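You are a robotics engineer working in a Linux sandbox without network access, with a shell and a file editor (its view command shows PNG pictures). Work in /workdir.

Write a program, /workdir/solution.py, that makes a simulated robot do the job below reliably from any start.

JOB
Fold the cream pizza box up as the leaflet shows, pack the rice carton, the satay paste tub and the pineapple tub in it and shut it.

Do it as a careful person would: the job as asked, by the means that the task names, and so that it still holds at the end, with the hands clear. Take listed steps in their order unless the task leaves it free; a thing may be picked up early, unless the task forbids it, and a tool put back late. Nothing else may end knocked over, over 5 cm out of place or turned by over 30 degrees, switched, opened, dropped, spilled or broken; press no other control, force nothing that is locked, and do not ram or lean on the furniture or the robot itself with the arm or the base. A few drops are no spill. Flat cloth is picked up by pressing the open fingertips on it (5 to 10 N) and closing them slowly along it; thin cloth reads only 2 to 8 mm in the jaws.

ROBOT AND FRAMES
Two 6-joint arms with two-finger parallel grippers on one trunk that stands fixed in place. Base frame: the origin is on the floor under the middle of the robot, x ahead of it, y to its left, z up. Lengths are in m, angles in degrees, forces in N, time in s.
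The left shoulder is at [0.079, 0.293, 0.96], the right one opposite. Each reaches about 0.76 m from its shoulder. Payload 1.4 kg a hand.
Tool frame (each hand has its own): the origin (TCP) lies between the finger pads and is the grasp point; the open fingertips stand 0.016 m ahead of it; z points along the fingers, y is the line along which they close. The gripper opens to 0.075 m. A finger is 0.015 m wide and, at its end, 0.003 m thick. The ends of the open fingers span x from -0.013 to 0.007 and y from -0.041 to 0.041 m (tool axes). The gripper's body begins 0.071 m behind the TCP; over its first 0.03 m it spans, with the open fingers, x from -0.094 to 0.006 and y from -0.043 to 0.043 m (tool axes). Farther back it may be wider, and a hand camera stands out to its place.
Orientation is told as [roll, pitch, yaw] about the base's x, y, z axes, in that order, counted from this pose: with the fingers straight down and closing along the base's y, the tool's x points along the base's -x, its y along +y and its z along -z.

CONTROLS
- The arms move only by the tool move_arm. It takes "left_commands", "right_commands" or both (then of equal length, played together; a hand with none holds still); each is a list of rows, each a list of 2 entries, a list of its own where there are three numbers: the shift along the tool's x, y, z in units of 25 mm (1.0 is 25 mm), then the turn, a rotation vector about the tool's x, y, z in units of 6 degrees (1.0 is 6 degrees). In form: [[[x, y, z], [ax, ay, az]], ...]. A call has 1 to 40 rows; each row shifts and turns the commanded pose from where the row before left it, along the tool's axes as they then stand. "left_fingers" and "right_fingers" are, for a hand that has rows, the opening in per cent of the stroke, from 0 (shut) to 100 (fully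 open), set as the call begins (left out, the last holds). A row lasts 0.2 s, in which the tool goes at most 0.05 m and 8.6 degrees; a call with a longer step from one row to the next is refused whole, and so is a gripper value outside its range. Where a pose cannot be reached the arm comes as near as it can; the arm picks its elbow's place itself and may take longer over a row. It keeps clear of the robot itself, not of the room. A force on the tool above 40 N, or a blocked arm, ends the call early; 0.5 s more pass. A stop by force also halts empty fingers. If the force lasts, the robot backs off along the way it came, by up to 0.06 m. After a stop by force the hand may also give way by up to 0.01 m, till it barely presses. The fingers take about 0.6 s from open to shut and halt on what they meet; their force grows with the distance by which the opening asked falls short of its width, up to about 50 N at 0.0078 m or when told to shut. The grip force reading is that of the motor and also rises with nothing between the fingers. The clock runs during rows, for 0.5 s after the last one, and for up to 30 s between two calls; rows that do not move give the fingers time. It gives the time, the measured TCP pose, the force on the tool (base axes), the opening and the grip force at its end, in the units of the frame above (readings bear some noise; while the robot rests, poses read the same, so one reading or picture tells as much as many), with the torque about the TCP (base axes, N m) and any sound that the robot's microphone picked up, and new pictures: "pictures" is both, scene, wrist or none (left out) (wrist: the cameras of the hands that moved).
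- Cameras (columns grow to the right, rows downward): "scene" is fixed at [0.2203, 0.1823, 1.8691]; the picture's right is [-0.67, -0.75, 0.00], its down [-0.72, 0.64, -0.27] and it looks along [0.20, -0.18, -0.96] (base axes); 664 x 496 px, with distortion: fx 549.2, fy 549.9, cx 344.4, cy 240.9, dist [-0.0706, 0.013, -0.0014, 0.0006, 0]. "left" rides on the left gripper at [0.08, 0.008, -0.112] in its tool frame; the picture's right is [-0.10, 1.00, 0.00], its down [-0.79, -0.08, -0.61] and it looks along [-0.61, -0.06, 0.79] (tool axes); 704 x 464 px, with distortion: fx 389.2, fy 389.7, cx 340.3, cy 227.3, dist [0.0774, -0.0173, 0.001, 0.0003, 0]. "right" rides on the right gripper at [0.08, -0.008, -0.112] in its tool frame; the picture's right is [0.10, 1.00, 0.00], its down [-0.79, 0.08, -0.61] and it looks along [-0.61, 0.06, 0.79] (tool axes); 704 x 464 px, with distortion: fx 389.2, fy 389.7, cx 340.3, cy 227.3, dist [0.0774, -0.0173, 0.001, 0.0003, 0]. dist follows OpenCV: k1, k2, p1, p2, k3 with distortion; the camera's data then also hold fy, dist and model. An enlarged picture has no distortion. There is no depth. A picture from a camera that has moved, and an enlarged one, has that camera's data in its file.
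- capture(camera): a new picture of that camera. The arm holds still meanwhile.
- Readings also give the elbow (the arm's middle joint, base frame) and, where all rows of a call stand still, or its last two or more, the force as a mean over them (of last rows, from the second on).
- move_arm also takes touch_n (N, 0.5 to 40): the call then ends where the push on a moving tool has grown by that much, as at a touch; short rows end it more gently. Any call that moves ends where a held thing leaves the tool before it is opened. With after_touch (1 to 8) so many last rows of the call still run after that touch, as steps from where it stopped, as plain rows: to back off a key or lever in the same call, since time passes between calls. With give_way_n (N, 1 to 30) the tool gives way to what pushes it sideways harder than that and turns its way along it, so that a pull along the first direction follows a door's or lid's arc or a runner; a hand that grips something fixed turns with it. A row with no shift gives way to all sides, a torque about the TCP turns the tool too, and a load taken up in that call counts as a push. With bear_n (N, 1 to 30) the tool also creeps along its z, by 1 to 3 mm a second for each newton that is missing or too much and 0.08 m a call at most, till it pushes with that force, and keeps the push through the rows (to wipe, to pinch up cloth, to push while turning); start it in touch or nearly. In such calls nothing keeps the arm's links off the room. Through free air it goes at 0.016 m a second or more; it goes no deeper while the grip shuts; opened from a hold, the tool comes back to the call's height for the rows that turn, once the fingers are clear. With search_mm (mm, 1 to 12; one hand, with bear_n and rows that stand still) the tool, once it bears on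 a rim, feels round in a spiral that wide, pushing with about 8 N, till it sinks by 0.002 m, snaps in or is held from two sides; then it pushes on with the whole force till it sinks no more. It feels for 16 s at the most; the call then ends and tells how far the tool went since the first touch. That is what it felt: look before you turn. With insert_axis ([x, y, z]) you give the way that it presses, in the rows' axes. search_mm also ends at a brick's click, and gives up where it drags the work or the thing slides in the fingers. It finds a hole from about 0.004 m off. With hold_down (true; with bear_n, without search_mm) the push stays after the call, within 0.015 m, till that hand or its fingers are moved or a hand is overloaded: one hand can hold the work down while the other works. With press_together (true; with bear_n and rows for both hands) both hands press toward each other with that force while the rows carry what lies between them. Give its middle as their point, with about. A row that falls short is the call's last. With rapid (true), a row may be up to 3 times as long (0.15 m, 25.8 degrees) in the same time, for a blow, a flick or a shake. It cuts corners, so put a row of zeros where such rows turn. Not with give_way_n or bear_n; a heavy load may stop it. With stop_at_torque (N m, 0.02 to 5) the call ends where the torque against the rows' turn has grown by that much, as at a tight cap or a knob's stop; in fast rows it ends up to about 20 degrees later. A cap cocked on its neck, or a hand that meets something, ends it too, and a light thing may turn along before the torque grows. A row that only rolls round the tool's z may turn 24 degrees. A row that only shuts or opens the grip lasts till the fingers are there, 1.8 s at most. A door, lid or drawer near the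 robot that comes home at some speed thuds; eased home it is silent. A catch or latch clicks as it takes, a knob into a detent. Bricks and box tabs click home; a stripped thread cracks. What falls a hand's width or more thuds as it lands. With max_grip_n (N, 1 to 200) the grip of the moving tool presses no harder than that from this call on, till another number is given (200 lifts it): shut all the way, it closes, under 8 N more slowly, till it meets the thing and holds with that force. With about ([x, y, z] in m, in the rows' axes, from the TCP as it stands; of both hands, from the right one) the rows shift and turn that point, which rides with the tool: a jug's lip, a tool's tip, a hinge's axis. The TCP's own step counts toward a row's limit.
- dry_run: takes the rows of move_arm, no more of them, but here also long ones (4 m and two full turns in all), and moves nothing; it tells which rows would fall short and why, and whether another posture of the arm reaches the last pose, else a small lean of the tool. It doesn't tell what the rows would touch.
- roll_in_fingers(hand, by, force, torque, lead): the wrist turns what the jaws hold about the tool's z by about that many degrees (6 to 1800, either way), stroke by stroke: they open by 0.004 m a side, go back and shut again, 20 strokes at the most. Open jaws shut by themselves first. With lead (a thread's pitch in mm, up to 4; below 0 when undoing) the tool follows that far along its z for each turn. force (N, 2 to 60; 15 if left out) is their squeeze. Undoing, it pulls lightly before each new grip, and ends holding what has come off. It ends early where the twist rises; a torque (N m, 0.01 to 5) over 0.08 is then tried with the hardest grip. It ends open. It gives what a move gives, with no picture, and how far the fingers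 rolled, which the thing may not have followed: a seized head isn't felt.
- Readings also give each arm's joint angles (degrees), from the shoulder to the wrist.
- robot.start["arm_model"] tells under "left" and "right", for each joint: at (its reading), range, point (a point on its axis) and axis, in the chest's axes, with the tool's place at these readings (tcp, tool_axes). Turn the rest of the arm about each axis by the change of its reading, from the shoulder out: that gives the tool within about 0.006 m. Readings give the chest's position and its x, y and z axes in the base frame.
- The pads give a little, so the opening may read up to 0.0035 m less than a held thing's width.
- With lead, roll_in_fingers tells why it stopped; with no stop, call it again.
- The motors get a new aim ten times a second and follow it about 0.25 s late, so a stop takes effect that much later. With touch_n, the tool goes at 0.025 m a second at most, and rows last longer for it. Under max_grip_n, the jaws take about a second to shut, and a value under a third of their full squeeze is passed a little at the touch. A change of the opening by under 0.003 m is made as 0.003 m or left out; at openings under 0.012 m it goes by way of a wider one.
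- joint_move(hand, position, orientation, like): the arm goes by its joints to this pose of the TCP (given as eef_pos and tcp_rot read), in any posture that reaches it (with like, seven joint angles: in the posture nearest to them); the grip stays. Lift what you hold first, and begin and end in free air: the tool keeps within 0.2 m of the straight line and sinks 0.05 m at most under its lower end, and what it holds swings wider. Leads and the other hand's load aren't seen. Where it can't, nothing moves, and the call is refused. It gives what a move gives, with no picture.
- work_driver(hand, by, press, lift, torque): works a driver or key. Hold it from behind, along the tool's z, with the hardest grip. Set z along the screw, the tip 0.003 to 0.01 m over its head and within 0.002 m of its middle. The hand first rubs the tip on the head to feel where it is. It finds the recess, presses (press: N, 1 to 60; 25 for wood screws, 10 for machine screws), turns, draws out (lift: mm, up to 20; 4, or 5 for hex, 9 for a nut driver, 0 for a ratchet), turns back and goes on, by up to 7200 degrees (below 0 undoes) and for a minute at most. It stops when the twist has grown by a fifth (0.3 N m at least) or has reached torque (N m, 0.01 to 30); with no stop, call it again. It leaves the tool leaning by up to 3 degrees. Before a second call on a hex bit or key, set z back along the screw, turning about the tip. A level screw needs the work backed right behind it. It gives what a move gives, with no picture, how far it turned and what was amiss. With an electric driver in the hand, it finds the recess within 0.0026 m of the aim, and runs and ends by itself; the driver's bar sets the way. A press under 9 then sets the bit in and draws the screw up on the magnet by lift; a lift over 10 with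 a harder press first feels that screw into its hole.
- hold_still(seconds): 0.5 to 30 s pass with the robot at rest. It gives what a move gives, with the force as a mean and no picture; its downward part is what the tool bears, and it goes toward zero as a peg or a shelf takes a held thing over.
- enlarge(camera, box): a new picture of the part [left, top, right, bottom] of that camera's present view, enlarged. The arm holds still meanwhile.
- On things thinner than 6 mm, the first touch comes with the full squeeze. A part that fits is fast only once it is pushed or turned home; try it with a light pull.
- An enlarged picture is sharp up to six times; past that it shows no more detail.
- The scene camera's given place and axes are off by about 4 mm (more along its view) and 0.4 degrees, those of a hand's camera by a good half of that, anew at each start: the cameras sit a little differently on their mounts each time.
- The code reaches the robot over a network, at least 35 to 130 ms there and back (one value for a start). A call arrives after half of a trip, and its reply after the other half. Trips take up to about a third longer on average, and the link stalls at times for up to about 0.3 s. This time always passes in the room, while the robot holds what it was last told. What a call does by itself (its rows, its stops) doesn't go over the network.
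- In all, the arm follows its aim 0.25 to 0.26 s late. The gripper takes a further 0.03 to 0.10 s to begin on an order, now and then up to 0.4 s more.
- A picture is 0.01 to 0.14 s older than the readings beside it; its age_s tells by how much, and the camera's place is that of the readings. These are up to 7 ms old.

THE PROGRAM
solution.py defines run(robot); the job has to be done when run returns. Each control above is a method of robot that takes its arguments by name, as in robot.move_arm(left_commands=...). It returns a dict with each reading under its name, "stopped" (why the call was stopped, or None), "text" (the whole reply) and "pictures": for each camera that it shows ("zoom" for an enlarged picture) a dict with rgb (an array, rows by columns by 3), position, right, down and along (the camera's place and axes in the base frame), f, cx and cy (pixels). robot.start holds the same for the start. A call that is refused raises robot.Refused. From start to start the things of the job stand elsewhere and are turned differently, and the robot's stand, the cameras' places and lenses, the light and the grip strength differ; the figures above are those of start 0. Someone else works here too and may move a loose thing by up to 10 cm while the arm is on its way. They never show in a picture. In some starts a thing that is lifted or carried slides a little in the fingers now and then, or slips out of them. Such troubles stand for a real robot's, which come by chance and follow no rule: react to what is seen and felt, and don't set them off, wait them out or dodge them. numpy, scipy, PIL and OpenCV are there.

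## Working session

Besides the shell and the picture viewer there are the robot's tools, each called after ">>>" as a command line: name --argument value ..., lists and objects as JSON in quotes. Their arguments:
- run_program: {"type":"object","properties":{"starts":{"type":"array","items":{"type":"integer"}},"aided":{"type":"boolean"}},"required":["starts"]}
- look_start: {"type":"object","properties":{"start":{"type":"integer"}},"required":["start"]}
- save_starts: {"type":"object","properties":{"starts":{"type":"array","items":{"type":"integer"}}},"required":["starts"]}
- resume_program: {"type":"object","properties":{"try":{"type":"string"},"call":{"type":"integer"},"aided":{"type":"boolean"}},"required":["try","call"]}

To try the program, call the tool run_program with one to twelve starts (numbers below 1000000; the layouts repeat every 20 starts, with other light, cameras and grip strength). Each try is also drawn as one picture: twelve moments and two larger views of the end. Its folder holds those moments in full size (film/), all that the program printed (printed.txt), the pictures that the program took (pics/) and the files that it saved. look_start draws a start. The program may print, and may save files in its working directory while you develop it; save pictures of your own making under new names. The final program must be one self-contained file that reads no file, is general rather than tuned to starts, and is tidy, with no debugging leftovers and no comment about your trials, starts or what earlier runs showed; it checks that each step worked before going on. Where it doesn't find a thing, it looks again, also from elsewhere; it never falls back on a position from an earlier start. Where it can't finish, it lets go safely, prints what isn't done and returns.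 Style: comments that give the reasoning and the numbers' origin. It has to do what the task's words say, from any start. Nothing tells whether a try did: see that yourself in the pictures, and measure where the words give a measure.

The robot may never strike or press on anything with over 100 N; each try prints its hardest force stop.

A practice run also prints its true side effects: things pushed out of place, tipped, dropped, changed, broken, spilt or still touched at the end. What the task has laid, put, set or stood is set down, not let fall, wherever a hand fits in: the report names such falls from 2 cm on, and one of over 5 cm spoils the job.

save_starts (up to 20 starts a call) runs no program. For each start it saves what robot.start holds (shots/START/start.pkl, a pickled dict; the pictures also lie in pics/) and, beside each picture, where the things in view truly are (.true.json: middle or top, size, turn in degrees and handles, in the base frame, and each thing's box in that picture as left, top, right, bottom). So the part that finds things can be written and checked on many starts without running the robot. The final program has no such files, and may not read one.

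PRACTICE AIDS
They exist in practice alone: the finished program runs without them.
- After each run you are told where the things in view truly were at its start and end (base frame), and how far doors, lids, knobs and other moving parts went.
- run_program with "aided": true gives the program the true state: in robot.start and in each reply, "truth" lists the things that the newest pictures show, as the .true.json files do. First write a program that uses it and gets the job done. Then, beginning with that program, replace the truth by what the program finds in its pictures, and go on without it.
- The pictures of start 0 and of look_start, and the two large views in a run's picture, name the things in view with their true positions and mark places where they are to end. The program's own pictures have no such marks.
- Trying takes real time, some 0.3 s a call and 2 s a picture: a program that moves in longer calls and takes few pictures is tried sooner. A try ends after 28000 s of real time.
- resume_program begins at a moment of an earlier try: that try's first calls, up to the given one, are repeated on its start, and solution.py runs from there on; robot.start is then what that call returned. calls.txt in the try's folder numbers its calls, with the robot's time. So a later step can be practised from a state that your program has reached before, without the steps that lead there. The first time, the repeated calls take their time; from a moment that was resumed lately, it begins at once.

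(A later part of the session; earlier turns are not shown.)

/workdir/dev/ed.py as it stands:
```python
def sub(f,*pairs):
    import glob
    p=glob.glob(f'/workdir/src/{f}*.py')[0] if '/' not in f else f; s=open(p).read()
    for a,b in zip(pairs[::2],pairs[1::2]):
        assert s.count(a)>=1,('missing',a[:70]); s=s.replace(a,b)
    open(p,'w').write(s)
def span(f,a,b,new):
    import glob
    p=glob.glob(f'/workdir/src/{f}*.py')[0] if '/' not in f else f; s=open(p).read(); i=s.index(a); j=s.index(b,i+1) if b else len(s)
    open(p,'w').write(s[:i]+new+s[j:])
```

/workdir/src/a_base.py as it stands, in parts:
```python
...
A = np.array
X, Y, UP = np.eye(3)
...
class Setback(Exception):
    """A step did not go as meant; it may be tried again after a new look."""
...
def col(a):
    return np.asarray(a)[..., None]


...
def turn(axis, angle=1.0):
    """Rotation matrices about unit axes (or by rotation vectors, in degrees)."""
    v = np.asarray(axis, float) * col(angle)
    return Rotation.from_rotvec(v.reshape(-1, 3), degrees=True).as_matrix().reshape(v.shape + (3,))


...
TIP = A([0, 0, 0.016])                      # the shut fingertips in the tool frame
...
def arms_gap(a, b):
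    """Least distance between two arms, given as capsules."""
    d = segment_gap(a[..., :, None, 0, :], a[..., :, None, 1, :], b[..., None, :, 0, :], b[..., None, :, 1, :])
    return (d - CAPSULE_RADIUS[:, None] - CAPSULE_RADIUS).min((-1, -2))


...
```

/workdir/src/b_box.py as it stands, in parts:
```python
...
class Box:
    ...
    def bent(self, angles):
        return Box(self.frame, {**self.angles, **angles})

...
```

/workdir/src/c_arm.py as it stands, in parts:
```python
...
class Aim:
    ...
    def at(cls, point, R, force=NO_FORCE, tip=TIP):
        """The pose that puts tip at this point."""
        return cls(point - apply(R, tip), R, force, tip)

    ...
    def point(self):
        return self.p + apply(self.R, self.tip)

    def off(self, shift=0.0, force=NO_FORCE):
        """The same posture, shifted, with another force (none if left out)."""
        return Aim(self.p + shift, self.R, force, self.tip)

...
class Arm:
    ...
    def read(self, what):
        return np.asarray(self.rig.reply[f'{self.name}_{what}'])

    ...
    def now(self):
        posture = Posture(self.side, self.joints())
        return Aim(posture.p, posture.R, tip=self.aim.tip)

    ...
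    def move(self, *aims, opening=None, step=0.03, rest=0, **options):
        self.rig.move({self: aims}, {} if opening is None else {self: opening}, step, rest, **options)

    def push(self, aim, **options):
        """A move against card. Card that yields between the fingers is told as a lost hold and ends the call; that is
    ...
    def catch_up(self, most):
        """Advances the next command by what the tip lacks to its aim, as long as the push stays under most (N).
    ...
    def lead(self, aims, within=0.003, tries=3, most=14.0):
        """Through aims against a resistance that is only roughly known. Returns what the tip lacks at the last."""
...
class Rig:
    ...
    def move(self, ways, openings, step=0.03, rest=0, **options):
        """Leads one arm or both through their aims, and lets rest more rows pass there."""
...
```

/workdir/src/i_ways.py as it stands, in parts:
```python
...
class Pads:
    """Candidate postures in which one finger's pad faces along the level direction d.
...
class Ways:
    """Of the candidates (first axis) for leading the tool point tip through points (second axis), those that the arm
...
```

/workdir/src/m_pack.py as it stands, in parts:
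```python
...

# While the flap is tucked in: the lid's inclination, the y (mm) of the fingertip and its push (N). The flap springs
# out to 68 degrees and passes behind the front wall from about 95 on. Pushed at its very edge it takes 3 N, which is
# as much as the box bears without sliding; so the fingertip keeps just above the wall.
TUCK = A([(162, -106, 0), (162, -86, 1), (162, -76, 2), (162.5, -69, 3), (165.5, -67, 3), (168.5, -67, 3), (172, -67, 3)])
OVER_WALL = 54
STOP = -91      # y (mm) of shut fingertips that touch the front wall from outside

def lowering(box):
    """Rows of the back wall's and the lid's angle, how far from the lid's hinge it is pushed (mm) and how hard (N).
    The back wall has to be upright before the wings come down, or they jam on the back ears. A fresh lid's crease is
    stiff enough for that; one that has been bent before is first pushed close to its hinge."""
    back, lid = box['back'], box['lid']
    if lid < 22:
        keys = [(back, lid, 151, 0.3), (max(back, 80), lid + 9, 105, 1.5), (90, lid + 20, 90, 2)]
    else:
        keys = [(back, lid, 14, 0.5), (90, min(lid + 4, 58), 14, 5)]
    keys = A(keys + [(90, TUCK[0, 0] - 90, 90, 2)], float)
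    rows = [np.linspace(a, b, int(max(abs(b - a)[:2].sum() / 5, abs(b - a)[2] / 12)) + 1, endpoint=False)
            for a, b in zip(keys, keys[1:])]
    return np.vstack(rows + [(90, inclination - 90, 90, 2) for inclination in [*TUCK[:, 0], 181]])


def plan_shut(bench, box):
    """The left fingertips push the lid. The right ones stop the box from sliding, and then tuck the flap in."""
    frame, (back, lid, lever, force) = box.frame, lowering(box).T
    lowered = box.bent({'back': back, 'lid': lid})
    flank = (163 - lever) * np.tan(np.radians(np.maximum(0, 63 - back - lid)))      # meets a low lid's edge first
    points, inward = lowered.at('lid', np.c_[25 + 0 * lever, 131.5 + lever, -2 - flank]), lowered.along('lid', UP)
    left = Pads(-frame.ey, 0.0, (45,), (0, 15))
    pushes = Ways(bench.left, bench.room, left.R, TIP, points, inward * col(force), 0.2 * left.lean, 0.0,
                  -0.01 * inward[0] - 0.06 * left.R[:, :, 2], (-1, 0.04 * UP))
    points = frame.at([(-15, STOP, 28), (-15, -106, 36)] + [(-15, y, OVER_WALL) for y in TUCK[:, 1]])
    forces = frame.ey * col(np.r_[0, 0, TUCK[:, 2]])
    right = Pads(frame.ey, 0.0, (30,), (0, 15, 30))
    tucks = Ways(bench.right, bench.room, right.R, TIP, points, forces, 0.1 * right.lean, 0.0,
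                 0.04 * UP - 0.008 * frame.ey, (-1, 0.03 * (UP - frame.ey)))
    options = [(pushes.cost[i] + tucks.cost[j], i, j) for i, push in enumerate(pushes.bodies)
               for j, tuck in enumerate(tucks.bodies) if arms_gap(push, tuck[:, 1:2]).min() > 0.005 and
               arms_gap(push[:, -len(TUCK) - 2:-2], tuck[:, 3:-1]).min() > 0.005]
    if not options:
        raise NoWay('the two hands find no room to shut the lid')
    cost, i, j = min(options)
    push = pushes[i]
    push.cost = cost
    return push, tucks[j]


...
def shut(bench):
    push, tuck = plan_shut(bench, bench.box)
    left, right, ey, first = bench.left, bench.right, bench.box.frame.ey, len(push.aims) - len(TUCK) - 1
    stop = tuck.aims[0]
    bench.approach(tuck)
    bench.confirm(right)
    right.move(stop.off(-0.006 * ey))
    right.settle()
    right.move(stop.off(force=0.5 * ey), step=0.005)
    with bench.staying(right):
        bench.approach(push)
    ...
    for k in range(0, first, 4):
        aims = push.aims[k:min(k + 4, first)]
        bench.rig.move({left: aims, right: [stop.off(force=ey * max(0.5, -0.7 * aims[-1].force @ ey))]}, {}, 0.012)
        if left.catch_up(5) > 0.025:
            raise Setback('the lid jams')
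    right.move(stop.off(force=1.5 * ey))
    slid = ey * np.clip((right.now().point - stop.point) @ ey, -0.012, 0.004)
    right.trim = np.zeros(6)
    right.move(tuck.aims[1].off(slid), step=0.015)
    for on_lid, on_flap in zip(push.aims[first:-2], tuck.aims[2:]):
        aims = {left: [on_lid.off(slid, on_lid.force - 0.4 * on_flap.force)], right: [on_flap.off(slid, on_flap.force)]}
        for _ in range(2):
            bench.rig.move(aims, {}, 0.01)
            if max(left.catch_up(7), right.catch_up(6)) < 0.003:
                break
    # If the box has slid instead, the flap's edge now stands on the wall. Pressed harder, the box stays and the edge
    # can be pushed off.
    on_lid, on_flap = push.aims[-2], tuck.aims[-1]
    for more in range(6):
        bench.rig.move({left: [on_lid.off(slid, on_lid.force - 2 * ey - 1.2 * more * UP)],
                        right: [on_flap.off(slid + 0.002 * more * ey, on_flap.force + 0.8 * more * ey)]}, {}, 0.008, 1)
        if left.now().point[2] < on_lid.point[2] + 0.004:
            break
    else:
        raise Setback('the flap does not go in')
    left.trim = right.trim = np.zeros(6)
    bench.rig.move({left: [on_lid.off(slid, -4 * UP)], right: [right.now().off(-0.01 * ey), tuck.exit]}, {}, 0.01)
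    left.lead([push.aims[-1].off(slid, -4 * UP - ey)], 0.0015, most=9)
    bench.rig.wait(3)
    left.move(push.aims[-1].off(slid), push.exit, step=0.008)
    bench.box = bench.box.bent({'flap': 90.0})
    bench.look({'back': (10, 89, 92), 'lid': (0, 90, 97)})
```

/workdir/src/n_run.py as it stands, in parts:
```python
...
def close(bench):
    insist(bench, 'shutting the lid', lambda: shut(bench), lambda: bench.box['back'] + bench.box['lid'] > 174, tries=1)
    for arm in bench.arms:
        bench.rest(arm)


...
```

>>> resume_program --try "080_start0" --call 798 --aided true

```text
start 0: the program ran to its end; ended at 1160 s after 80 calls; force stops 0; side effects: none; picture: runs/084_start0/film.png
truly, at the start (base frame, m): cream pizza box middle [0.525, 0.201, 0.742], turned 5.0 degrees; rice carton middle [0.539, -0.101, 0.764], turned -34.0 degrees; cream pizza box inside top [0.525, 0.203, 0.743], turned 5.0 degrees; satay paste tub middle [0.441, -0.244, 0.765], turned -34.0 degrees; pineapple tub middle [0.489, -0.174, 0.765], turned -34.0 degrees; cream pizza box left side middle [0.422, 0.191, 0.742], turned to -0.0 degrees (shut 90.0, open 0.0); cream pizza box left front ear middle [0.432, 0.08, 0.742], turned to 0.0 degrees (shut 90.0, open 0.0); cream pizza box left back ear middle [0.412, 0.3, 0.742], turned to -0.0 degrees (shut 90.0, open 0.0); cream pizza box front wall middle [0.535, 0.092, 0.742], turned to -0.0 degrees (shut 90.0, open 0.0); cream pizza box back wall middle [0.515, 0.31, 0.742], turned to -0.0 degrees (shut 90.0, open 0.0); cream pizza box wall top middle [0.538, 0.066, 0.742], turned to 0.0 degrees (shut 90.0, open 0.0); cream pizza box left lid wing middle [0.411, 0.408, 0.741], turned to 0.0 degrees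 (shut 90.0, open 0.0); cream pizza box inner wall middle [0.54, 0.041, 0.742], turned to 0.0 degrees (shut 90.0, open 0.0); cream pizza box lid middle [0.506, 0.413, 0.741], turned to 0.0 degrees (shut 90.0, open 0.0); cream pizza box right side middle [0.629, 0.211, 0.742], turned to -0.0 degrees (shut 90.0, open 0.0); cream pizza box right front ear middle [0.639, 0.099, 0.742], turned to 0.0 degrees (shut 90.0, open 0.0)
truly, at the end (base frame, m): cream pizza box middle [0.392, 0.081, 0.741], turned 11.0 degrees; rice carton middle [0.382, 0.116, 0.758], turned 11.0 degrees; cream pizza box inside top [0.392, 0.082, 0.743], turned 11.0 degrees; satay paste tub middle [0.362, 0.042, 0.759], turned -8.0 degrees; pineapple tub middle [0.429, 0.056, 0.759], turned -25.0 degrees; cream pizza box left lid wing middle [0.3, 0.15, 0.858], turned to 88.7 degrees (shut 90.0, open 0.0); cream pizza box wall top middle [0.408, -0.001, 0.787], turned to 83.6 degrees (shut 90.0, open 0.0); cream pizza box left front ear middle [0.356, -0.012, 0.764], turned to 89.6 degrees (shut 90.0, open 0.0); cream pizza box front wall middle [0.409, -0.005, 0.764], turned to 89.4 degrees (shut 90.0, open 0.0); cream pizza box inner wall middle [0.408, 0.002, 0.765], turned to 95.4 degrees (shut 90.0, open 0.0); cream pizza box lid flap middle [0.378, 0.155, 0.943], turned to 67.3 degrees (shut 90.0, open 0.0); cream pizza box lid middle [0.372, 0.183, 0.857], turned to 46.6 degrees (shut 90.0, open 0.0); cream pizza box left side middle [0.312, 0.065, 0.764], turned to 89.3 degrees (shut 90.0, open 0.0); cream pizza box left back ear middle [0.321, 0.152, 0.764], turned to 89.0 degrees (shut 90.0, open 0.0); cream pizza box right side middle [0.473, 0.096, 0.764], turned to 88.8 degrees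 (shut 90.0, open 0.0); rice kit board middle [0.489, -0.174, 0.744], turned -34.0 degrees
truly, parts that move: cream pizza box left side turns from 90 (shut) to 0 (open) degrees: -0 at the start, -0 to 89.4 on the way, 89.3 at the end; cream pizza box left front ear turns from 90 (shut) to 0 (open) degrees: 0 at the start, 0 to 89.6 on the way, 89.6 at the end; cream pizza box left back ear turns from 90 (shut) to 0 (open) degrees: -0 at the start, -0 to 89 on the way, 89 at the end; cream pizza box front wall turns from 90 (shut) to 0 (open) degrees: -0 at the start, -0 to 89.4 on the way, 89.4 at the end; cream pizza box back wall turns from 90 (shut) to 0 (open) degrees: -0 at the start, -0 to 90.6 on the way, 82.5 at the end; cream pizza box wall top turns from 90 (shut) to 0 (open) degrees: 0 at the start, 0 to 83.6 on the way, 83.6 at the end; cream pizza box left lid wing turns from 90 (shut) to 0 (open) degrees: 0 at the start, 0 to 88.8 on the way, 88.7 at the end; cream pizza box inner wall turns from 90 (shut) to 0 (open) degrees: 0 at the start, 0 to 95.4 on the way, 95.4 at the end
shutting the lid: the flap does not go in
```

```bash
cd /workdir; dev/lg 084 | tail -8; dev/fl 084 828 900 all | head -80
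```

```text
[869 1143] back_off  -> 387,84,11 F89 T84 I95 B82 L47 fl67 s-89 fe-90 be-89 w-89 s+89 fe+90 be+89 w+88
[878 1159] Traceback (most recent call last):    File "solution.py", line 2672, in run
    File "solution.py", line 2544, in close
    File "solution.py", line 2489, in insist
    raise GiveUp(what)
    <run_path>.GiveUp: shutting the lid

[878 1159] END real 100 cpu 4 mem 159 true [0.387 0.084 10.871 0.] F89 T84 I95 B82 L47 fl67 s-89 fe-90 be-89 w-89 s+89 fe+90 be+89 w+88
829 l [24 22 109]>[24 25 107]F[-4 2 3] r [-16 -91 28]>[-17 -87 28]F[-1 0 -0] @398,53,18 F89 T84 I95 B91 L46 fl68 s-89 fe-90 be-89 w-89 s+89 fe+90 be+91 w+88
831 l [24 5 85]>[24 8 82]F[0 2 1] r [-16 -91 28]>[-17 -87 28]F[0 0 -0]  L68
833 r [-16 -91 28]>[-17 -87 29]F[3 0 -0]  
835 r [-16 -102 36]>[-15 -101 35]F[1 0 -1]  
837 l [24 6 78]>[25 7 77]F[0 1 1] r [-16 -102 54]>[-17 -101 52]F[1 0 -1]  L71
839 l [24 6 78]>[25 6 77]F[-1 2 2] r [-16 -82 54]>[-18 -85 53]F[3 -1 -1]  fl71
841 l [24 6 78]>[24 5 78]F[1 1 1] r [-16 -82 54]>[-18 -84 53]F[0 -1 -0]  
843 l [24 7 78]>[25 6 79]F[-1 3 4] r [-16 -71 54]>[-18 -76 51]F[-1 -3 -2]  fl86
845 l [24 7 78]>[25 6 79]F[0 3 3] r [-16 -71 54]>[-18 -76 51]F[-1 -2 -2]  
847 l [24 7 77]>[24 5 80]F[0 4 4] r [-16 -64 54]>[-18 -66 50]F[-2 -2 -3]  L69 fl102
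849 l [24 7 77]>[24 5 80]F[-1 4 5] r [-16 -64 54]>[-18 -66 50]F[-1 -1 -2]  
851 l [24 8 72]>[25 6 79]F[0 3 6] r [-15 -60 54]>[-17 -62 50]F[-2 -3 -3] @399,50,17 fl110
853 l [24 9 72]>[25 7 79]F[-1 5 8] r [-15 -59 54]>[-17 -61 51]F[-1 -2 -3]  
855 l [24 7 68]>[26 5 74]F[-2 4 4] r [-15 -59 54]>[-17 -60 51]F[-1 -2 -3]  L73 fl119
857 l [24 7 68]>[26 5 74]F[-1 3 5] r [-15 -59 54]>[-17 -60 51]F[-1 -2 -3]  
859 l [23 7 62]>[25 5 73]F[0 4 8] r [-16 -59 54]>[-18 -60 51]F[-2 -3 -3]  
861 l [23 7 62]>[25 5 72]F[-1 5 9] r [-16 -57 54]>[-18 -59 50]F[-1 -3 -3]  
863 l [23 7 62]>[25 5 71]F[-1 5 9] r [-16 -55 54]>[-18 -59 49]F[-3 -6 -3]  
865 l [23 7 62]>[25 6 70]F[1 4 9] r [-16 -53 54]>[-18 -59 47]F[-3 -6 -4]  L76
867 l [23 7 62]>[25 6 69]F[-1 7 12] r [-16 -51 54]>[-18 -58 47]F[1 -8 -5]  B89
869 l [23 7 62]>[25 7 67]F[-1 7 14] r [-16 -49 54]>[-18 -57 45]F[-1 -9 -6]  B87 L80 fl117
```

```bash
cd /workdir; cat > /tmp/e.py <<'E'
exec(open('/workdir/dev/ed.py').read())
span('m_',"# While the flap is tucked in","STOP = -91",'''# The lid's inclination and the flap's angle while the flap is tucked in. The flap springs out to 68 degrees and passes
# behind the front wall from 97 on. Pushed 4 mm from its edge that takes 3.5 N, about what the box bears without sliding.
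TUCK = A([(162, 48), (162, 85), (162, 103), (164.5, 105), (167, 104)], float)
''')
sub('m_',"[*TUCK[:, 0], 181]","[*TUCK[:, 0], 173, 181]")
span('m_',"    pushes = Ways(bench.left","    right = Pads(frame.ey",'''    R = turn(frame.ex, np.interp(back + lid, (110, 155), (0, 23))) @ left.R[:, None]    # end on, the pads do not slip
    pushes = Ways(bench.left, bench.room, R, TIP, points, inward * col(force), 0.2 * left.lean, 0.0,
                  -0.01 * inward[0] - 0.06 * left.R[:, :, 2], (-1, 0.04 * UP))
    tucked = box.bent({'back': 90, 'lid': TUCK[:, 0] - 90, 'flap': TUCK[:, 1]})
    points = np.vstack([frame.at([(-15, STOP, 28), (-15, -112, 45)]), tucked.at('flap', (-15, 327, -3))])
    forces = frame.ey * col(np.r_[0, 0, 0.09 * np.maximum(TUCK[:, 1] - 68, 0)])
''')
sub('m_',"arms_gap(push[:, -len(TUCK) - 2:-2], tuck[:, 3:-1])","arms_gap(push[:, -len(TUCK) - 3:-3], tuck[:, 3:-1])","len(push.aims) - len(TUCK) - 1","len(push.aims) - len(TUCK) - 2")
span('m_',"    right.move(tuck.aims[1].off(slid), step=0.015)","    left.lead([push.aims[-1]",'''    right.move(tuck.aims[1].off(slid), step=0.015)
    for on_lid, on_flap in zip(push.aims[first:], tuck.aims[2:]):
        aims = {left: [on_lid.off(slid, on_lid.force - 0.4 * on_flap.force)], right: [on_flap.off(slid, on_flap.force)]}
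        for _ in range(3):
            bench.rig.move(aims, {}, 0.01)
            if max(left.catch_up(6), right.catch_up(5)) < 0.002:
                break
    # The flap's edge may now stand on the wall, if the box has slid, or the lid may rest on the fingers' flank. So the
    # fingertip first pushes harder and then draws back, while the lid is pressed more and more.
    on_lid, left.trim = push.aims[-2], np.zeros(6)
    for press, depth, force in ((5, 0, 4), (7, 0.004, 5.5), (11, 0, 3), (12, -0.005, 0)):
        bench.rig.move({left: [on_lid.off(slid, -press * UP - 0.4 * force * ey)],
                        right: [on_flap.off(slid + depth * ey, force * ey)]}, {}, 0.008, 1)
        if left.now().point[2] < on_lid.point[2] + 0.005:
            break
    else:
        raise Setback('the flap does not go in')
    right.trim = np.zeros(6)
    bench.rig.move({left: [on_lid.off(slid, -5 * UP)], right: [right.now().off(-0.012 * ey), tuck.exit]}, {}, 0.01)
''')
E
python3 /tmp/e.py; dev/mk cheat=1 from=080_start0:798 film=shut
```

```text
2679 lines
```

>>> resume_program --try "080_start0" --call 798 --aided true

```text
start 0: the program ran to its end; ended at 1164 s after 84 calls; force stops 0; side effects: none; picture: runs/085_start0/film.png
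truly, at the start (base frame, m): cream pizza box middle [0.525, 0.201, 0.742], turned 5.0 degrees; rice carton middle [0.539, -0.101, 0.764], turned -34.0 degrees; cream pizza box inside top [0.525, 0.203, 0.743], turned 5.0 degrees; satay paste tub middle [0.441, -0.244, 0.765], turned -34.0 degrees; pineapple tub middle [0.489, -0.174, 0.765], turned -34.0 degrees; cream pizza box left side middle [0.422, 0.191, 0.742], turned to -0.0 degrees (shut 90.0, open 0.0); cream pizza box left front ear middle [0.432, 0.08, 0.742], turned to 0.0 degrees (shut 90.0, open 0.0); cream pizza box left back ear middle [0.412, 0.3, 0.742], turned to -0.0 degrees (shut 90.0, open 0.0); cream pizza box front wall middle [0.535, 0.092, 0.742], turned to -0.0 degrees (shut 90.0, open 0.0); cream pizza box back wall middle [0.515, 0.31, 0.742], turned to -0.0 degrees (shut 90.0, open 0.0); cream pizza box wall top middle [0.538, 0.066, 0.742], turned to 0.0 degrees (shut 90.0, open 0.0); cream pizza box left lid wing middle [0.411, 0.408, 0.741], turned to 0.0 degrees (shut 90.0, open 0.0); cream pizza box inner wall middle [0.54, 0.041, 0.742], turned to 0.0 degrees (shut 90.0, open 0.0); cream pizza box lid middle [0.506, 0.413, 0.741], turned to 0.0 degrees (shut 90.0, open 0.0); cream pizza box right side middle [0.629, 0.211, 0.742], turned to -0.0 degrees (shut 90.0, open 0.0); cream pizza box right front ear middle [0.639, 0.099, 0.742], turned to 0.0 degrees (shut 90.0, open 0.0)
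truly, at the end (base frame, m): cream pizza box middle [0.399, 0.06, 0.741], turned 17.0 degrees; rice carton middle [0.385, 0.094, 0.758], turned 16.0 degrees; cream pizza box inside top [0.398, 0.062, 0.743], turned 17.0 degrees; satay paste tub middle [0.373, 0.019, 0.759], turned -3.0 degrees; pineapple tub middle [0.437, 0.039, 0.759], turned -20.0 degrees; cream pizza box left lid wing middle [0.301, 0.117, 0.857], turned to 88.6 degrees (shut 90.0, open 0.0); cream pizza box wall top middle [0.423, -0.02, 0.787], turned to 83.6 degrees (shut 90.0, open 0.0); cream pizza box left front ear middle [0.372, -0.035, 0.764], turned to 89.6 degrees (shut 90.0, open 0.0); cream pizza box inner wall middle [0.422, -0.016, 0.765], turned to 95.4 degrees (shut 90.0, open 0.0); cream pizza box front wall middle [0.424, -0.023, 0.764], turned to 89.4 degrees (shut 90.0, open 0.0); cream pizza box lid flap middle [0.38, 0.125, 0.941], turned to 67.5 degrees (shut 90.0, open 0.0); cream pizza box left side middle [0.32, 0.037, 0.764], turned to 89.3 degrees (shut 90.0, open 0.0); cream pizza box lid middle [0.37, 0.156, 0.857], turned to 48.7 degrees (shut 90.0, open 0.0); cream pizza box left back ear middle [0.321, 0.124, 0.764], turned to 89.0 degrees (shut 90.0, open 0.0); cream pizza box right side middle [0.477, 0.084, 0.764], turned to 88.8 degrees (shut 90.0, open 0.0); cream pizza box back wall middle [0.37, 0.157, 0.759], turned to 51.6 degrees (shut 90.0, open 0.0)
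truly, parts that move: cream pizza box left side turns from 90 (shut) to 0 (open) degrees: -0 at the start, -0 to 89.4 on the way, 89.3 at the end; cream pizza box left front ear turns from 90 (shut) to 0 (open) degrees: 0 at the start, 0 to 89.6 on the way, 89.6 at the end; cream pizza box left back ear turns from 90 (shut) to 0 (open) degrees: -0 at the start, -0 to 89 on the way, 89 at the end; cream pizza box front wall turns from 90 (shut) to 0 (open) degrees: -0 at the start, -0 to 89.4 on the way, 89.4 at the end; cream pizza box back wall turns from 90 (shut) to 0 (open) degrees: -0 at the start, -0 to 90.6 on the way, 51.6 at the end; cream pizza box wall top turns from 90 (shut) to 0 (open) degrees: 0 at the start, 0 to 83.6 on the way, 83.6 at the end; cream pizza box left lid wing turns from 90 (shut) to 0 (open) degrees: 0 at the start, 0 to 88.8 on the way, 88.6 at the end; cream pizza box inner wall turns from 90 (shut) to 0 (open) degrees: 0 at the start, 0 to 95.4 on the way, 95.4 at the end
shutting the lid: the flap does not go in
```

```bash
cd /workdir; dev/lg 085 | tail -4; dev/fl 085 824 900 all | head -80
```

```text
    raise GiveUp(what)
    <run_path>.GiveUp: shutting the lid

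[882 1163] END real 97 cpu 4 mem 158 true [0.394 0.063 16.472 0.] F89 T84 I95 B52 L49 fl68 s-89 fe-90 be-89 w-89 s+89 fe+90 be+89 w+88
825 l [24 76 141]>[23 76 141]F[-2 1 2] r [-16 -91 28]>[-16 -87 29]F[0 -1 1] @398,53,18 F89 T84 I95 B90 L7 fl68 s-89 fe-90 be-89 w-89 s+89 fe+90 be+91 w+88
827 l [24 47 127]>[26 48 126]F[0 2 0] r [-16 -91 28]>[-16 -87 29]F[0 -1 0]  L26
829 l [24 22 109]>[26 23 109]F[0 2 0] r [-16 -91 28]>[-16 -87 29]F[0 -1 0]  L46
831 l [24 5 85]>[26 6 83]F[-1 1 2] r [-16 -91 28]>[-16 -88 29]F[0 -1 0]  L66
833 r [-16 -91 28]>[-16 -87 29]F[-2 -1 -1]  
835 r [-16 -108 45]>[-15 -107 44]F[2 0 -0]  
837 l [24 6 78]>[26 5 79]F[2 0 1] r [-16 -95 85]>[-16 -96 82]F[-4 0 1]  L70
839 l [24 6 78]>[26 5 79]F[0 0 1] r [-16 -95 85]>[-16 -94 83]F[-1 -1 -0]  
841 l [24 6 78]>[25 6 77]F[0 0 1] r [-16 -95 85]>[-16 -95 83]F[0 0 -1]  
843 l [24 6 78]>[23 6 76]F[-1 1 -0] r [-16 -81 69]>[-15 -79 77]F[-3 -1 1]  L73 fl75
845 l [24 6 78]>[24 6 76]F[1 0 -1] r [-16 -81 69]>[-15 -79 78]F[-1 -1 0]  
847 l [24 6 78]>[24 6 76]F[1 1 1] r [-16 -81 69]>[-15 -79 78]F[-1 -1 1]  
849 l [25 -1 78]>[24 -1 77]F[0 -1 0] r [-14 -79 65]>[-13 -71 75]F[1 -1 0] @395,60,17 B86 L79 fl85 be+89
851 l [25 -1 78]>[24 -1 76]F[1 0 -0] r [-14 -79 65]>[-13 -71 74]F[0 -2 1]  
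853 l [25 -1 78]>[24 -1 76]F[1 -1 -0] r [-14 -79 65]>[-13 -71 74]F[1 -2 -0]  
855 l [25 -5 74]>[24 -5 76]F[0 1 0] r [-14 -82 58]>[-12 -73 70]F[-3 -1 -0] @394,63,17 
857 l [25 -5 74]>[24 -6 75]F[0 0 1] r [-14 -82 58]>[-12 -73 69]F[0 -2 1]  
859 l [25 -5 74]>[24 -6 75]F[-1 0 1] r [-14 -82 58]>[-12 -73 69]F[-1 -1 1]  
861 l [25 -7 70]>[24 -7 73]F[0 1 1] r [-14 -84 51]>[-13 -75 63]F[-1 -2 1]  L81
863 l [25 -7 70]>[23 -8 73]F[0 1 3] r [-14 -84 51]>[-13 -75 63]F[0 -2 0]  
865 l [25 -7 70]>[24 -7 73]F[-1 2 4] r [-14 -84 51]>[-13 -75 63]F[1 -2 0]  
867 l [25 -9 61]>[23 -7 71]F[-2 3 10] r [-14 -84 51]>[-13 -75 62]F[-1 -3 2]  
869 l [25 -9 61]>[23 -7 71]F[-1 5 12] r [-14 -80 51]>[-12 -74 63]F[0 -6 2]  
871 l [25 -9 61]>[24 -6 70]F[-1 3 14] r [-14 -84 51]>[-13 -75 62]F[-1 -2 1]  
873 l [25 -9 61]>[24 -6 70]F[0 2 15] r [-14 -89 51]>[-13 -85 55]F[1 1 0]  
```

```bash
cd /workdir; cat > /tmp/e.py <<'E'
exec(open('/workdir/dev/ed.py').read())
sub('m_',"[(162, 48), (162, 85)","[(162, 68), (162, 85)",
"    forces = frame.ey * col(np.r_[0, 0, 0.09","    points[2] -= 0.012 * frame.ey + 0.003 * UP      # it sticks where it first touches, so it is set right in free air\n    forces = frame.ey * col(np.r_[0, 0, 0.09")
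E
python3 /tmp/e.py; dev/mk cheat=1 from=080_start0:798 film=shut
```

```text
2680 lines
```

>>> resume_program --try "080_start0" --call 798 --aided true

```text
start 0: the program ran to its end; ended at 1162 s after 84 calls; force stops 0; side effects: none; picture: runs/086_start0/film.png
truly, at the start (base frame, m): cream pizza box middle [0.525, 0.201, 0.742], turned 5.0 degrees; rice carton middle [0.539, -0.101, 0.764], turned -34.0 degrees; cream pizza box inside top [0.525, 0.203, 0.743], turned 5.0 degrees; satay paste tub middle [0.441, -0.244, 0.765], turned -34.0 degrees; pineapple tub middle [0.489, -0.174, 0.765], turned -34.0 degrees; cream pizza box left side middle [0.422, 0.191, 0.742], turned to -0.0 degrees (shut 90.0, open 0.0); cream pizza box left front ear middle [0.432, 0.08, 0.742], turned to 0.0 degrees (shut 90.0, open 0.0); cream pizza box left back ear middle [0.412, 0.3, 0.742], turned to -0.0 degrees (shut 90.0, open 0.0); cream pizza box front wall middle [0.535, 0.092, 0.742], turned to -0.0 degrees (shut 90.0, open 0.0); cream pizza box back wall middle [0.515, 0.31, 0.742], turned to -0.0 degrees (shut 90.0, open 0.0); cream pizza box wall top middle [0.538, 0.066, 0.742], turned to 0.0 degrees (shut 90.0, open 0.0); cream pizza box left lid wing middle [0.411, 0.408, 0.741], turned to 0.0 degrees (shut 90.0, open 0.0); cream pizza box inner wall middle [0.54, 0.041, 0.742], turned to 0.0 degrees (shut 90.0, open 0.0); cream pizza box lid middle [0.506, 0.413, 0.741], turned to 0.0 degrees (shut 90.0, open 0.0); cream pizza box right side middle [0.629, 0.211, 0.742], turned to -0.0 degrees (shut 90.0, open 0.0); cream pizza box right front ear middle [0.639, 0.099, 0.742], turned to 0.0 degrees (shut 90.0, open 0.0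)
truly, at the end (base frame, m): cream pizza box middle [0.399, 0.059, 0.741], turned 17.0 degrees; rice carton middle [0.385, 0.093, 0.758], turned 17.0 degrees; cream pizza box inside top [0.399, 0.06, 0.743], turned 17.0 degrees; satay paste tub middle [0.374, 0.017, 0.759], turned -3.0 degrees; pineapple tub middle [0.438, 0.037, 0.759], turned -19.0 degrees; cream pizza box left lid wing middle [0.301, 0.115, 0.857], turned to 88.5 degrees (shut 90.0, open 0.0); cream pizza box wall top middle [0.424, -0.021, 0.787], turned to 83.6 degrees (shut 90.0, open 0.0); cream pizza box left front ear middle [0.373, -0.037, 0.764], turned to 89.6 degrees (shut 90.0, open 0.0); cream pizza box inner wall middle [0.423, -0.018, 0.765], turned to 95.4 degrees (shut 90.0, open 0.0); cream pizza box front wall middle [0.425, -0.024, 0.764], turned to 89.4 degrees (shut 90.0, open 0.0); cream pizza box lid flap middle [0.38, 0.124, 0.941], turned to 67.4 degrees (shut 90.0, open 0.0); cream pizza box left side middle [0.321, 0.035, 0.764], turned to 89.3 degrees (shut 90.0, open 0.0); cream pizza box lid middle [0.37, 0.155, 0.857], turned to 48.6 degrees (shut 90.0, open 0.0); cream pizza box left back ear middle [0.321, 0.122, 0.764], turned to 89.0 degrees (shut 90.0, open 0.0); cream pizza box right side middle [0.478, 0.083, 0.764], turned to 88.8 degrees (shut 90.0, open 0.0); cream pizza box back wall middle [0.37, 0.155, 0.759], turned to 51.6 degrees (shut 90.0, open 0.0)
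truly, parts that move: cream pizza box left side turns from 90 (shut) to 0 (open) degrees: -0 at the start, -0 to 89.4 on the way, 89.3 at the end; cream pizza box left front ear turns from 90 (shut) to 0 (open) degrees: 0 at the start, 0 to 89.6 on the way, 89.6 at the end; cream pizza box left back ear turns from 90 (shut) to 0 (open) degrees: -0 at the start, -0 to 89 on the way, 89 at the end; cream pizza box front wall turns from 90 (shut) to 0 (open) degrees: -0 at the start, -0 to 89.4 on the way, 89.4 at the end; cream pizza box back wall turns from 90 (shut) to 0 (open) degrees: -0 at the start, -0 to 90.6 on the way, 51.6 at the end; cream pizza box wall top turns from 90 (shut) to 0 (open) degrees: 0 at the start, 0 to 83.6 on the way, 83.6 at the end; cream pizza box left lid wing turns from 90 (shut) to 0 (open) degrees: 0 at the start, 0 to 88.8 on the way, 88.5 at the end; cream pizza box inner wall turns from 90 (shut) to 0 (open) degrees: 0 at the start, 0 to 95.4 on the way, 95.4 at the end
shutting the lid: the flap does not go in
```

```bash
cd /workdir; dev/lg 086 | tail -4; dev/fl 086 830 900 all | head -80
```

```text
    raise GiveUp(what)
    <run_path>.GiveUp: shutting the lid

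[882 1162] END real 95 cpu 4 mem 157 true [0.394 0.062 16.799 0.] F89 T84 I95 B52 L49 fl67 s-89 fe-90 be-89 w-88 s+89 fe+90 be+89 w+88
831 l [24 5 85]>[26 6 83]F[-1 2 1] r [-16 -91 28]>[-17 -88 27]F[0 -1 0] @398,53,18 F89 T84 I95 B91 L67 fl68 s-89 fe-90 be-89 w-89 s+89 fe+90 be+91 w+88
833 r [-16 -91 28]>[-17 -87 27]F[2 0 0]  
835 r [-16 -108 45]>[-17 -107 42]F[0 0 -1]  
837 l [24 6 78]>[26 5 79]F[0 1 1] r [-16 -101 72]>[-17 -100 69]F[1 0 -1]  L70
839 l [24 6 78]>[26 5 78]F[1 0 3] r [-16 -101 72]>[-15 -101 71]F[0 0 -0]  
841 l [24 6 78]>[24 5 77]F[1 -1 1] r [-16 -101 72]>[-15 -101 72]F[3 1 0]  
843 l [24 6 78]>[24 5 77]F[0 1 1] r [-16 -81 69]>[-17 -80 73]F[-3 -2 -0]  fl81
845 l [24 6 78]>[24 5 77]F[1 1 1] r [-16 -81 69]>[-17 -80 73]F[0 -1 1]  L72
847 l [24 6 78]>[24 5 77]F[1 1 1] r [-16 -81 69]>[-17 -80 73]F[0 -2 -0]  
849 l [24 1 78]>[23 -1 76]F[1 0 1] r [-14 -77 65]>[-15 -71 74]F[0 -1 1] @396,58,17 B86 L78 fl88 be+89
851 l [24 1 78]>[23 -1 76]F[-1 0 1] r [-14 -77 65]>[-15 -71 74]F[0 -3 0]  
853 l [24 0 78]>[23 -2 76]F[0 0 -0] r [-15 -78 65]>[-15 -72 74]F[-1 -2 0]  
855 l [24 -3 74]>[23 -4 75]F[-1 1 1] r [-14 -80 58]>[-13 -72 69]F[0 -2 1] @395,61,17 
857 l [24 -3 74]>[24 -3 75]F[-2 1 0] r [-14 -80 58]>[-13 -72 70]F[0 -1 1]  
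859 l [24 -3 74]>[23 -3 75]F[0 0 2] r [-14 -80 58]>[-13 -72 70]F[0 -1 0]  L80
861 l [24 -5 70]>[23 -4 72]F[-1 2 3] r [-14 -82 51]>[-13 -74 63]F[0 -2 2]  fl86
863 l [24 -5 70]>[23 -5 72]F[-1 2 2] r [-14 -82 51]>[-13 -74 62]F[-1 -2 -0]  
865 l [24 -5 70]>[23 -5 72]F[0 3 4] r [-14 -82 51]>[-13 -74 62]F[0 -1 1]  
867 l [24 -7 61]>[23 -5 71]F[-1 4 9] r [-14 -82 51]>[-13 -74 62]F[0 -2 1]  
869 l [24 -7 61]>[23 -4 71]F[0 5 12] r [-15 -78 51]>[-13 -73 62]F[-1 -6 1]  
871 l [24 -7 61]>[23 -4 69]F[-2 4 15] r [-14 -82 51]>[-13 -75 61]F[0 0 2]  
873 l [24 -7 61]>[23 -3 69]F[-1 1 17] r [-14 -87 51]>[-14 -84 57]F[0 0 0]  
```

```bash
cd /workdir; cat > /tmp/e.py <<'E'
exec(open('/workdir/dev/ed.py').read())
span('m_',"# The lid's inclination and the flap's angle while","STOP = -91",'''# While the flap is tucked in: the lid's inclination, the y (mm) of the fingertip and its push (N). The flap springs
# out to 68 degrees and passes behind the front wall from 97 on. Pushed at its very edge that takes 3 N, about what the
# box bears without sliding; so the fingertip keeps just above the wall, and the edge slides down the fingers' flank.
TUCK = A([(162, -106, 0), (162, -86, 1), (162.5, -74, 2.5), (165, -73, 3), (168, -74, 3)], float)
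OVER_WALL = 54
''')
span('m_',"    tucked = box.bent(","    right = Pads(frame.ey",'''    points = frame.at([(-15, STOP, 28), (-15, -106, 36)] + [(-15, y, OVER_WALL) for y in TUCK[:, 1]])
    forces = frame.ey * col(np.r_[0, 0, TUCK[:, 2]])
''')
sub('m_',"left.catch_up(6), right.catch_up(5)) < 0.002","left.catch_up(7), right.catch_up(4)) < 0.003")
E
python3 /tmp/e.py; dev/mk cheat=1 from=080_start0:798 film=shut
```

```text
2680 lines
```

>>> resume_program --try "080_start0" --call 798 --aided true

```text
start 0: the program ran to its end; ended at 1165 s after 89 calls; force stops 0; side effects: none; picture: runs/087_start0/film.png
truly, at the start (base frame, m): cream pizza box middle [0.525, 0.201, 0.742], turned 5.0 degrees; rice carton middle [0.539, -0.101, 0.764], turned -34.0 degrees; cream pizza box inside top [0.525, 0.203, 0.743], turned 5.0 degrees; satay paste tub middle [0.441, -0.244, 0.765], turned -34.0 degrees; pineapple tub middle [0.489, -0.174, 0.765], turned -34.0 degrees; cream pizza box left side middle [0.422, 0.191, 0.742], turned to -0.0 degrees (shut 90.0, open 0.0); cream pizza box left front ear middle [0.432, 0.08, 0.742], turned to 0.0 degrees (shut 90.0, open 0.0); cream pizza box left back ear middle [0.412, 0.3, 0.742], turned to -0.0 degrees (shut 90.0, open 0.0); cream pizza box front wall middle [0.535, 0.092, 0.742], turned to -0.0 degrees (shut 90.0, open 0.0); cream pizza box back wall middle [0.515, 0.31, 0.742], turned to -0.0 degrees (shut 90.0, open 0.0); cream pizza box wall top middle [0.538, 0.066, 0.742], turned to 0.0 degrees (shut 90.0, open 0.0); cream pizza box left lid wing middle [0.411, 0.408, 0.741], turned to 0.0 degrees (shut 90.0, open 0.0); cream pizza box inner wall middle [0.54, 0.041, 0.742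], turned to 0.0 degrees (shut 90.0, open 0.0); cream pizza box lid middle [0.506, 0.413, 0.741], turned to 0.0 degrees (shut 90.0, open 0.0); cream pizza box right side middle [0.629, 0.211, 0.742], turned to -0.0 degrees (shut 90.0, open 0.0); cream pizza box right front ear middle [0.639, 0.099, 0.742], turned to 0.0 degrees (shut 90.0, open 0.0)
truly, at the end (base frame, m): cream pizza box middle [0.402, 0.05, 0.741], turned 17.0 degrees; cream pizza box inside top [0.401, 0.051, 0.743], turned 17.0 degrees; cream pizza box back wall middle [0.376, 0.133, 0.764], turned to 87.4 degrees (shut 90.0, open 0.0); cream pizza box left back ear middle [0.323, 0.113, 0.764], turned to 89.4 degrees (shut 90.0, open 0.0); cream pizza box right back ear middle [0.431, 0.146, 0.764], turned to 90.9 degrees (shut 90.0, open 0.0); rice kit board middle [0.489, -0.174, 0.744], turned -34.0 degrees; cream pizza box lid middle [0.4, 0.056, 0.785], turned to 93.3 degrees (shut 90.0, open 0.0); cream pizza box left lid wing middle [0.327, 0.031, 0.768], turned to 88.5 degrees (shut 90.0, open 0.0); cream pizza box left front ear middle [0.376, -0.046, 0.764], turned to 89.6 degrees (shut 90.0, open 0.0); cream pizza box left side middle [0.324, 0.025, 0.764], turned to 89.5 degrees (shut 90.0, open 0.0)
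truly, parts that move: cream pizza box left side turns from 90 (shut) to 0 (open) degrees: -0 at the start, -0 to 89.5 on the way, 89.5 at the end; cream pizza box left front ear turns from 90 (shut) to 0 (open) degrees: 0 at the start, 0 to 89.6 on the way, 89.6 at the end; cream pizza box left back ear turns from 90 (shut) to 0 (open) degrees: -0 at the start, -0 to 89.4 on the way, 89.4 at the end; cream pizza box front wall turns from 90 (shut) to 0 (open) degrees: -0 at the start, -0 to 89.4 on the way, 89.4 at the end; cream pizza box back wall turns from 90 (shut) to 0 (open) degrees: -0 at the start, -0 to 90.7 on the way, 87.4 at the end; cream pizza box wall top turns from 90 (shut) to 0 (open) degrees: 0 at the start, 0 to 83.8 on the way, 83.8 at the end; cream pizza box left lid wing turns from 90 (shut) to 0 (open) degrees: 0 at the start, 0 to 88.8 on the way, 88.5 at the end; cream pizza box inner wall turns from 90 (shut) to 0 (open) degrees: 0 at the start, 0 to 95.4 on the way, 95.3 at the end
```

```bash
cd /workdir; dev/lg 087 | tail -4; dev/fl 087 830 900 all | head -80
```

```text
===== 087_start0

[798 1094] shut  -> 397,53,17 F89 T84 I95 B87 L93 fl86 s-90 fe-90 be-89 w-88 s+90 fe+90 be+91 w+88
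[887 1165] END real 99 cpu 3 mem 160 true [0.397 0.053 16.871 0.] F89 T84 I95 B87 L93 fl86 s-90 fe-90 be-89 w-88 s+90 fe+90 be+91 w+88
831 l [24 5 85]>[25 7 83]F[-1 2 0] r [-16 -91 28]>[-18 -87 26]F[0 0 0] @398,53,18 F89 T84 I95 B91 L67 fl68 s-89 fe-90 be-89 w-89 s+89 fe+90 be+91 w+88
833 r [-16 -91 28]>[-18 -86 26]F[-2 -2 -0]  
835 r [-16 -102 36]>[-17 -101 33]F[-1 1 -0]  
837 l [24 6 78]>[25 6 78]F[0 1 2] r [-16 -102 54]>[-17 -101 52]F[-1 0 -1]  L70
839 l [25 6 78]>[26 5 77]F[1 2 2] r [-15 -82 54]>[-16 -85 54]F[0 -1 -0]  fl70
841 l [25 6 78]>[26 5 78]F[2 0 1] r [-15 -82 54]>[-16 -86 54]F[0 -2 -1]  
843 l [25 6 78]>[26 5 78]F[2 0 2] r [-15 -82 54]>[-16 -85 54]F[0 -2 -1]  
845 l [25 6 77]>[25 5 79]F[0 2 6] r [-15 -70 54]>[-16 -73 52]F[-1 -3 -1]  fl91
847 l [25 6 77]>[25 5 79]F[1 2 5] r [-15 -70 54]>[-16 -73 52]F[0 -3 -2]  
849 l [25 6 77]>[25 5 79]F[1 3 4] r [-15 -70 54]>[-16 -73 52]F[0 -1 -1]  
851 l [25 4 73]>[25 5 79]F[0 3 6] r [-15 -69 54]>[-16 -72 52]F[-1 -2 -2]  
853 l [25 5 73]>[25 6 79]F[0 4 7] r [-15 -68 54]>[-15 -70 52]F[0 -3 -4]  fl94
855 l [25 5 73]>[25 6 79]F[0 3 6] r [-15 -68 54]>[-15 -70 52]F[-1 -3 -3]  
857 l [25 4 69]>[25 6 78]F[0 4 9] r [-15 -69 54]>[-16 -71 51]F[-1 -3 -4]  
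859 l [25 4 69]>[25 6 79]F[1 3 8] r [-15 -69 54]>[-16 -70 51]F[-1 -2 -2]  
861 l [25 4 69]>[25 6 79]F[0 3 7] r [-15 -69 54]>[-16 -69 51]F[-1 -3 -2]  fl97
863 l [25 3 61]>[27 4 70]F[0 1 4] r [-15 -69 54]>[-16 -64 51]F[3 -2 -2]  L76 fl116
865 l [25 3 61]>[27 4 64]F[-1 3 9] r [-15 -65 54]>[-16 -63 51]F[1 -3 -4]  B89 L80 fl120
867 l [25 2 61]>[26 7 60]F[-1 0 2] r [-13 -104 84]>[-14 -103 81]F[-1 0 -1]  B86 L86 fl90 be+89
869 l [25 0 46]>[26 3 47]F[0 2 6]  B90 L92 fl88 be+94
871 l [25 0 46]>[26 3 47]F[-1 2 6]  
873 l [25 0 46]>[25 3 47]F[-1 3 7]  
876 l [25 -3 88]>[24 -2 83]F[0 0 -1]  B87 fl86 be+91
878 l [24 -2 103]>[25 -1 100]F[0 0 -1]  
880 l [-155 43 124]>[-155 42 124]F[-1 -2 0]  
883 r [-29 -154 115]>[-29 -152 114]F[2 0 -1]  
```

```bash
cd /workdir; python3 - <<'E'
exec(open('/workdir/dev/ed.py').read())
sub('n_',"> 174, tries=1)","> 174)")
E
cat > /tmp/x1.py <<'E'
_shut=shut; NS=[0]
def shut(bench):
    global TUCK
    NS[0]+=1; T=TUCK
    if NS[0]==1: TUCK=T.copy(); TUCK[1:,1]=-84; TUCK[:,2]*=.3
    try: _shut(bench)
    finally: TUCK=T
E
cat dev/mk; dev/mk cheat=1 from=080_start0:798 film=shut extra=/tmp/x1.py
```

```text
#!/usr/bin/env python3
# mk [cheat=1] [until=N] [from=NNN_startS:call] [plain=1]
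import sys,glob,pickle,base64,py_compile
o=dict(a.split('=') for a in sys.argv[1:]); s=''.join(open(f).read() for f in sorted(glob.glob('/workdir/src/[a-y]_*.py')))
if not o.get('plain'):
    state=None
    if 'from' in o:
        d,c=o['from'].split(':'); d=glob.glob(f'/workdir/runs/{d}')[0]; f=open(d+'/rec.pkl','rb')
        while True:
            try: r=pickle.load(f)
            except EOFError: break
            if r['kind']=='state' and r['call']==int(c): state=base64.b64encode(r['data']).decode()
        assert state
    s+=open('/workdir/dev/hook.py').read()+f"CHEAT={o.get('cheat',0)}\nUNTIL={o.get('until',99)}\nSTATE={state!r}\nFILM={1 if o.get('film')=='1' else o.get('film',0)!r}\n"
    if 'extra' in o: s+=open(o['extra']).read()
open('/workdir/solution.py','w').write(s); py_compile.compile('/workdir/solution.py',doraise=True); print(len(s.splitlines()),'lines')
2687 lines
```

>>> resume_program --try "080_start0" --call 798 --aided true

```text
start 0: the program ran to its end; ended at 1334 s after 330 calls; force stops 0; side effects: none; picture: runs/088_start0/film.png
truly, at the start (base frame, m): cream pizza box middle [0.525, 0.201, 0.742], turned 5.0 degrees; rice carton middle [0.539, -0.101, 0.764], turned -34.0 degrees; cream pizza box inside top [0.525, 0.203, 0.743], turned 5.0 degrees; satay paste tub middle [0.441, -0.244, 0.765], turned -34.0 degrees; pineapple tub middle [0.489, -0.174, 0.765], turned -34.0 degrees; cream pizza box left side middle [0.422, 0.191, 0.742], turned to -0.0 degrees (shut 90.0, open 0.0); cream pizza box left front ear middle [0.432, 0.08, 0.742], turned to 0.0 degrees (shut 90.0, open 0.0); cream pizza box left back ear middle [0.412, 0.3, 0.742], turned to -0.0 degrees (shut 90.0, open 0.0); cream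 pizza box front wall middle [0.535, 0.092, 0.742], turned to -0.0 degrees (shut 90.0, open 0.0); cream pizza box back wall middle [0.515, 0.31, 0.742], turned to -0.0 degrees (shut 90.0, open 0.0); cream pizza box wall top middle [0.538, 0.066, 0.742], turned to 0.0 degrees (shut 90.0, open 0.0); cream pizza box left lid wing middle [0.411, 0.408, 0.741], turned to 0.0 degrees (shut 90.0, open 0.0); cream pizza box inner wall middle [0.54, 0.041, 0.742], turned to 0.0 degrees (shut 90.0, open 0.0); cream pizza box lid middle [0.506, 0.413, 0.741], turned to 0.0 degrees (shut 90.0, open 0.0); cream pizza box right side middle [0.629, 0.211, 0.742], turned to -0.0 degrees (shut 90.0, open 0.0); cream pizza box right front ear middle [0.639, 0.099, 0.742], turned to 0.0 degrees (shut 90.0, open 0.0)
truly, at the end (base frame, m): cream pizza box middle [0.393, 0.08, 0.741], turned 15.0 degrees; rice carton middle [0.379, 0.114, 0.758], turned 15.0 degrees; cream pizza box inside top [0.392, 0.082, 0.743], turned 15.0 degrees; satay paste tub middle [0.366, 0.038, 0.759], turned -4.0 degrees; pineapple tub middle [0.431, 0.057, 0.759], turned -20.0 degrees; cream pizza box lid flap middle [0.378, 0.133, 0.948], turned to -7.8 degrees (shut 90.0, open 0.0); cream pizza box right lid wing middle [0.449, 0.167, 0.851], turned to 87.4 degrees (shut 90.0, open 0.0); cream pizza box lid middle [0.37, 0.163, 0.854], turned to 57.0 degrees (shut 90.0, open 0.0); cream pizza box right back ear middle [0.425, 0.176, 0.764], turned to 87.9 degrees (shut 90.0, open 0.0); cream pizza box left lid wing middle [0.299, 0.126, 0.851], turned to 87.5 degrees (shut 90.0, open 0.0); cream pizza box left front ear middle [0.363, -0.014, 0.764], turned to 89.6 degrees (shut 90.0, open 0.0);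 cream pizza box back wall middle [0.366, 0.177, 0.76], turned to 52.9 degrees (shut 90.0, open 0.0); cream pizza box wall top middle [0.415, 0.0, 0.787], turned to 83.8 degrees (shut 90.0, open 0.0); cream pizza box left side middle [0.314, 0.058, 0.764], turned to 89.2 degrees (shut 90.0, open 0.0); cream pizza box right side middle [0.472, 0.102, 0.764], turned to 89.0 degrees (shut 90.0, open 0.0); cream pizza box front wall middle [0.416, -0.004, 0.764], turned to 89.4 degrees (shut 90.0, open 0.0)
truly, parts that move: cream pizza box left side turns from 90 (shut) to 0 (open) degrees: -0 at the start, -0 to 89.4 on the way, 89.2 at the end; cream pizza box left front ear turns from 90 (shut) to 0 (open) degrees: 0 at the start, 0 to 89.6 on the way, 89.6 at the end; cream pizza box left back ear turns from 90 (shut) to 0 (open) degrees: -0 at the start, -0 to 89.4 on the way, 89.4 at the end; cream pizza box front wall turns from 90 (shut) to 0 (open) degrees: -0 at the start, -0 to 89.4 on the way, 89.4 at the end; cream pizza box back wall turns from 90 (shut) to 0 (open) degrees: -0 at the start, -0 to 90.6 on the way, 52.9 at the end; cream pizza box wall top turns from 90 (shut) to 0 (open) degrees: 0 at the start, 0 to 83.8 on the way, 83.8 at the end; cream pizza box left lid wing turns from 90 (shut) to 0 (open) degrees: 0 at the start, 0 to 88.8 on the way, 87.5 at the end; cream pizza box inner wall turns from 90 (shut) to 0 (open) degrees: 0 at the start, 0 to 95.4 on the way, 95.3 at the end
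```

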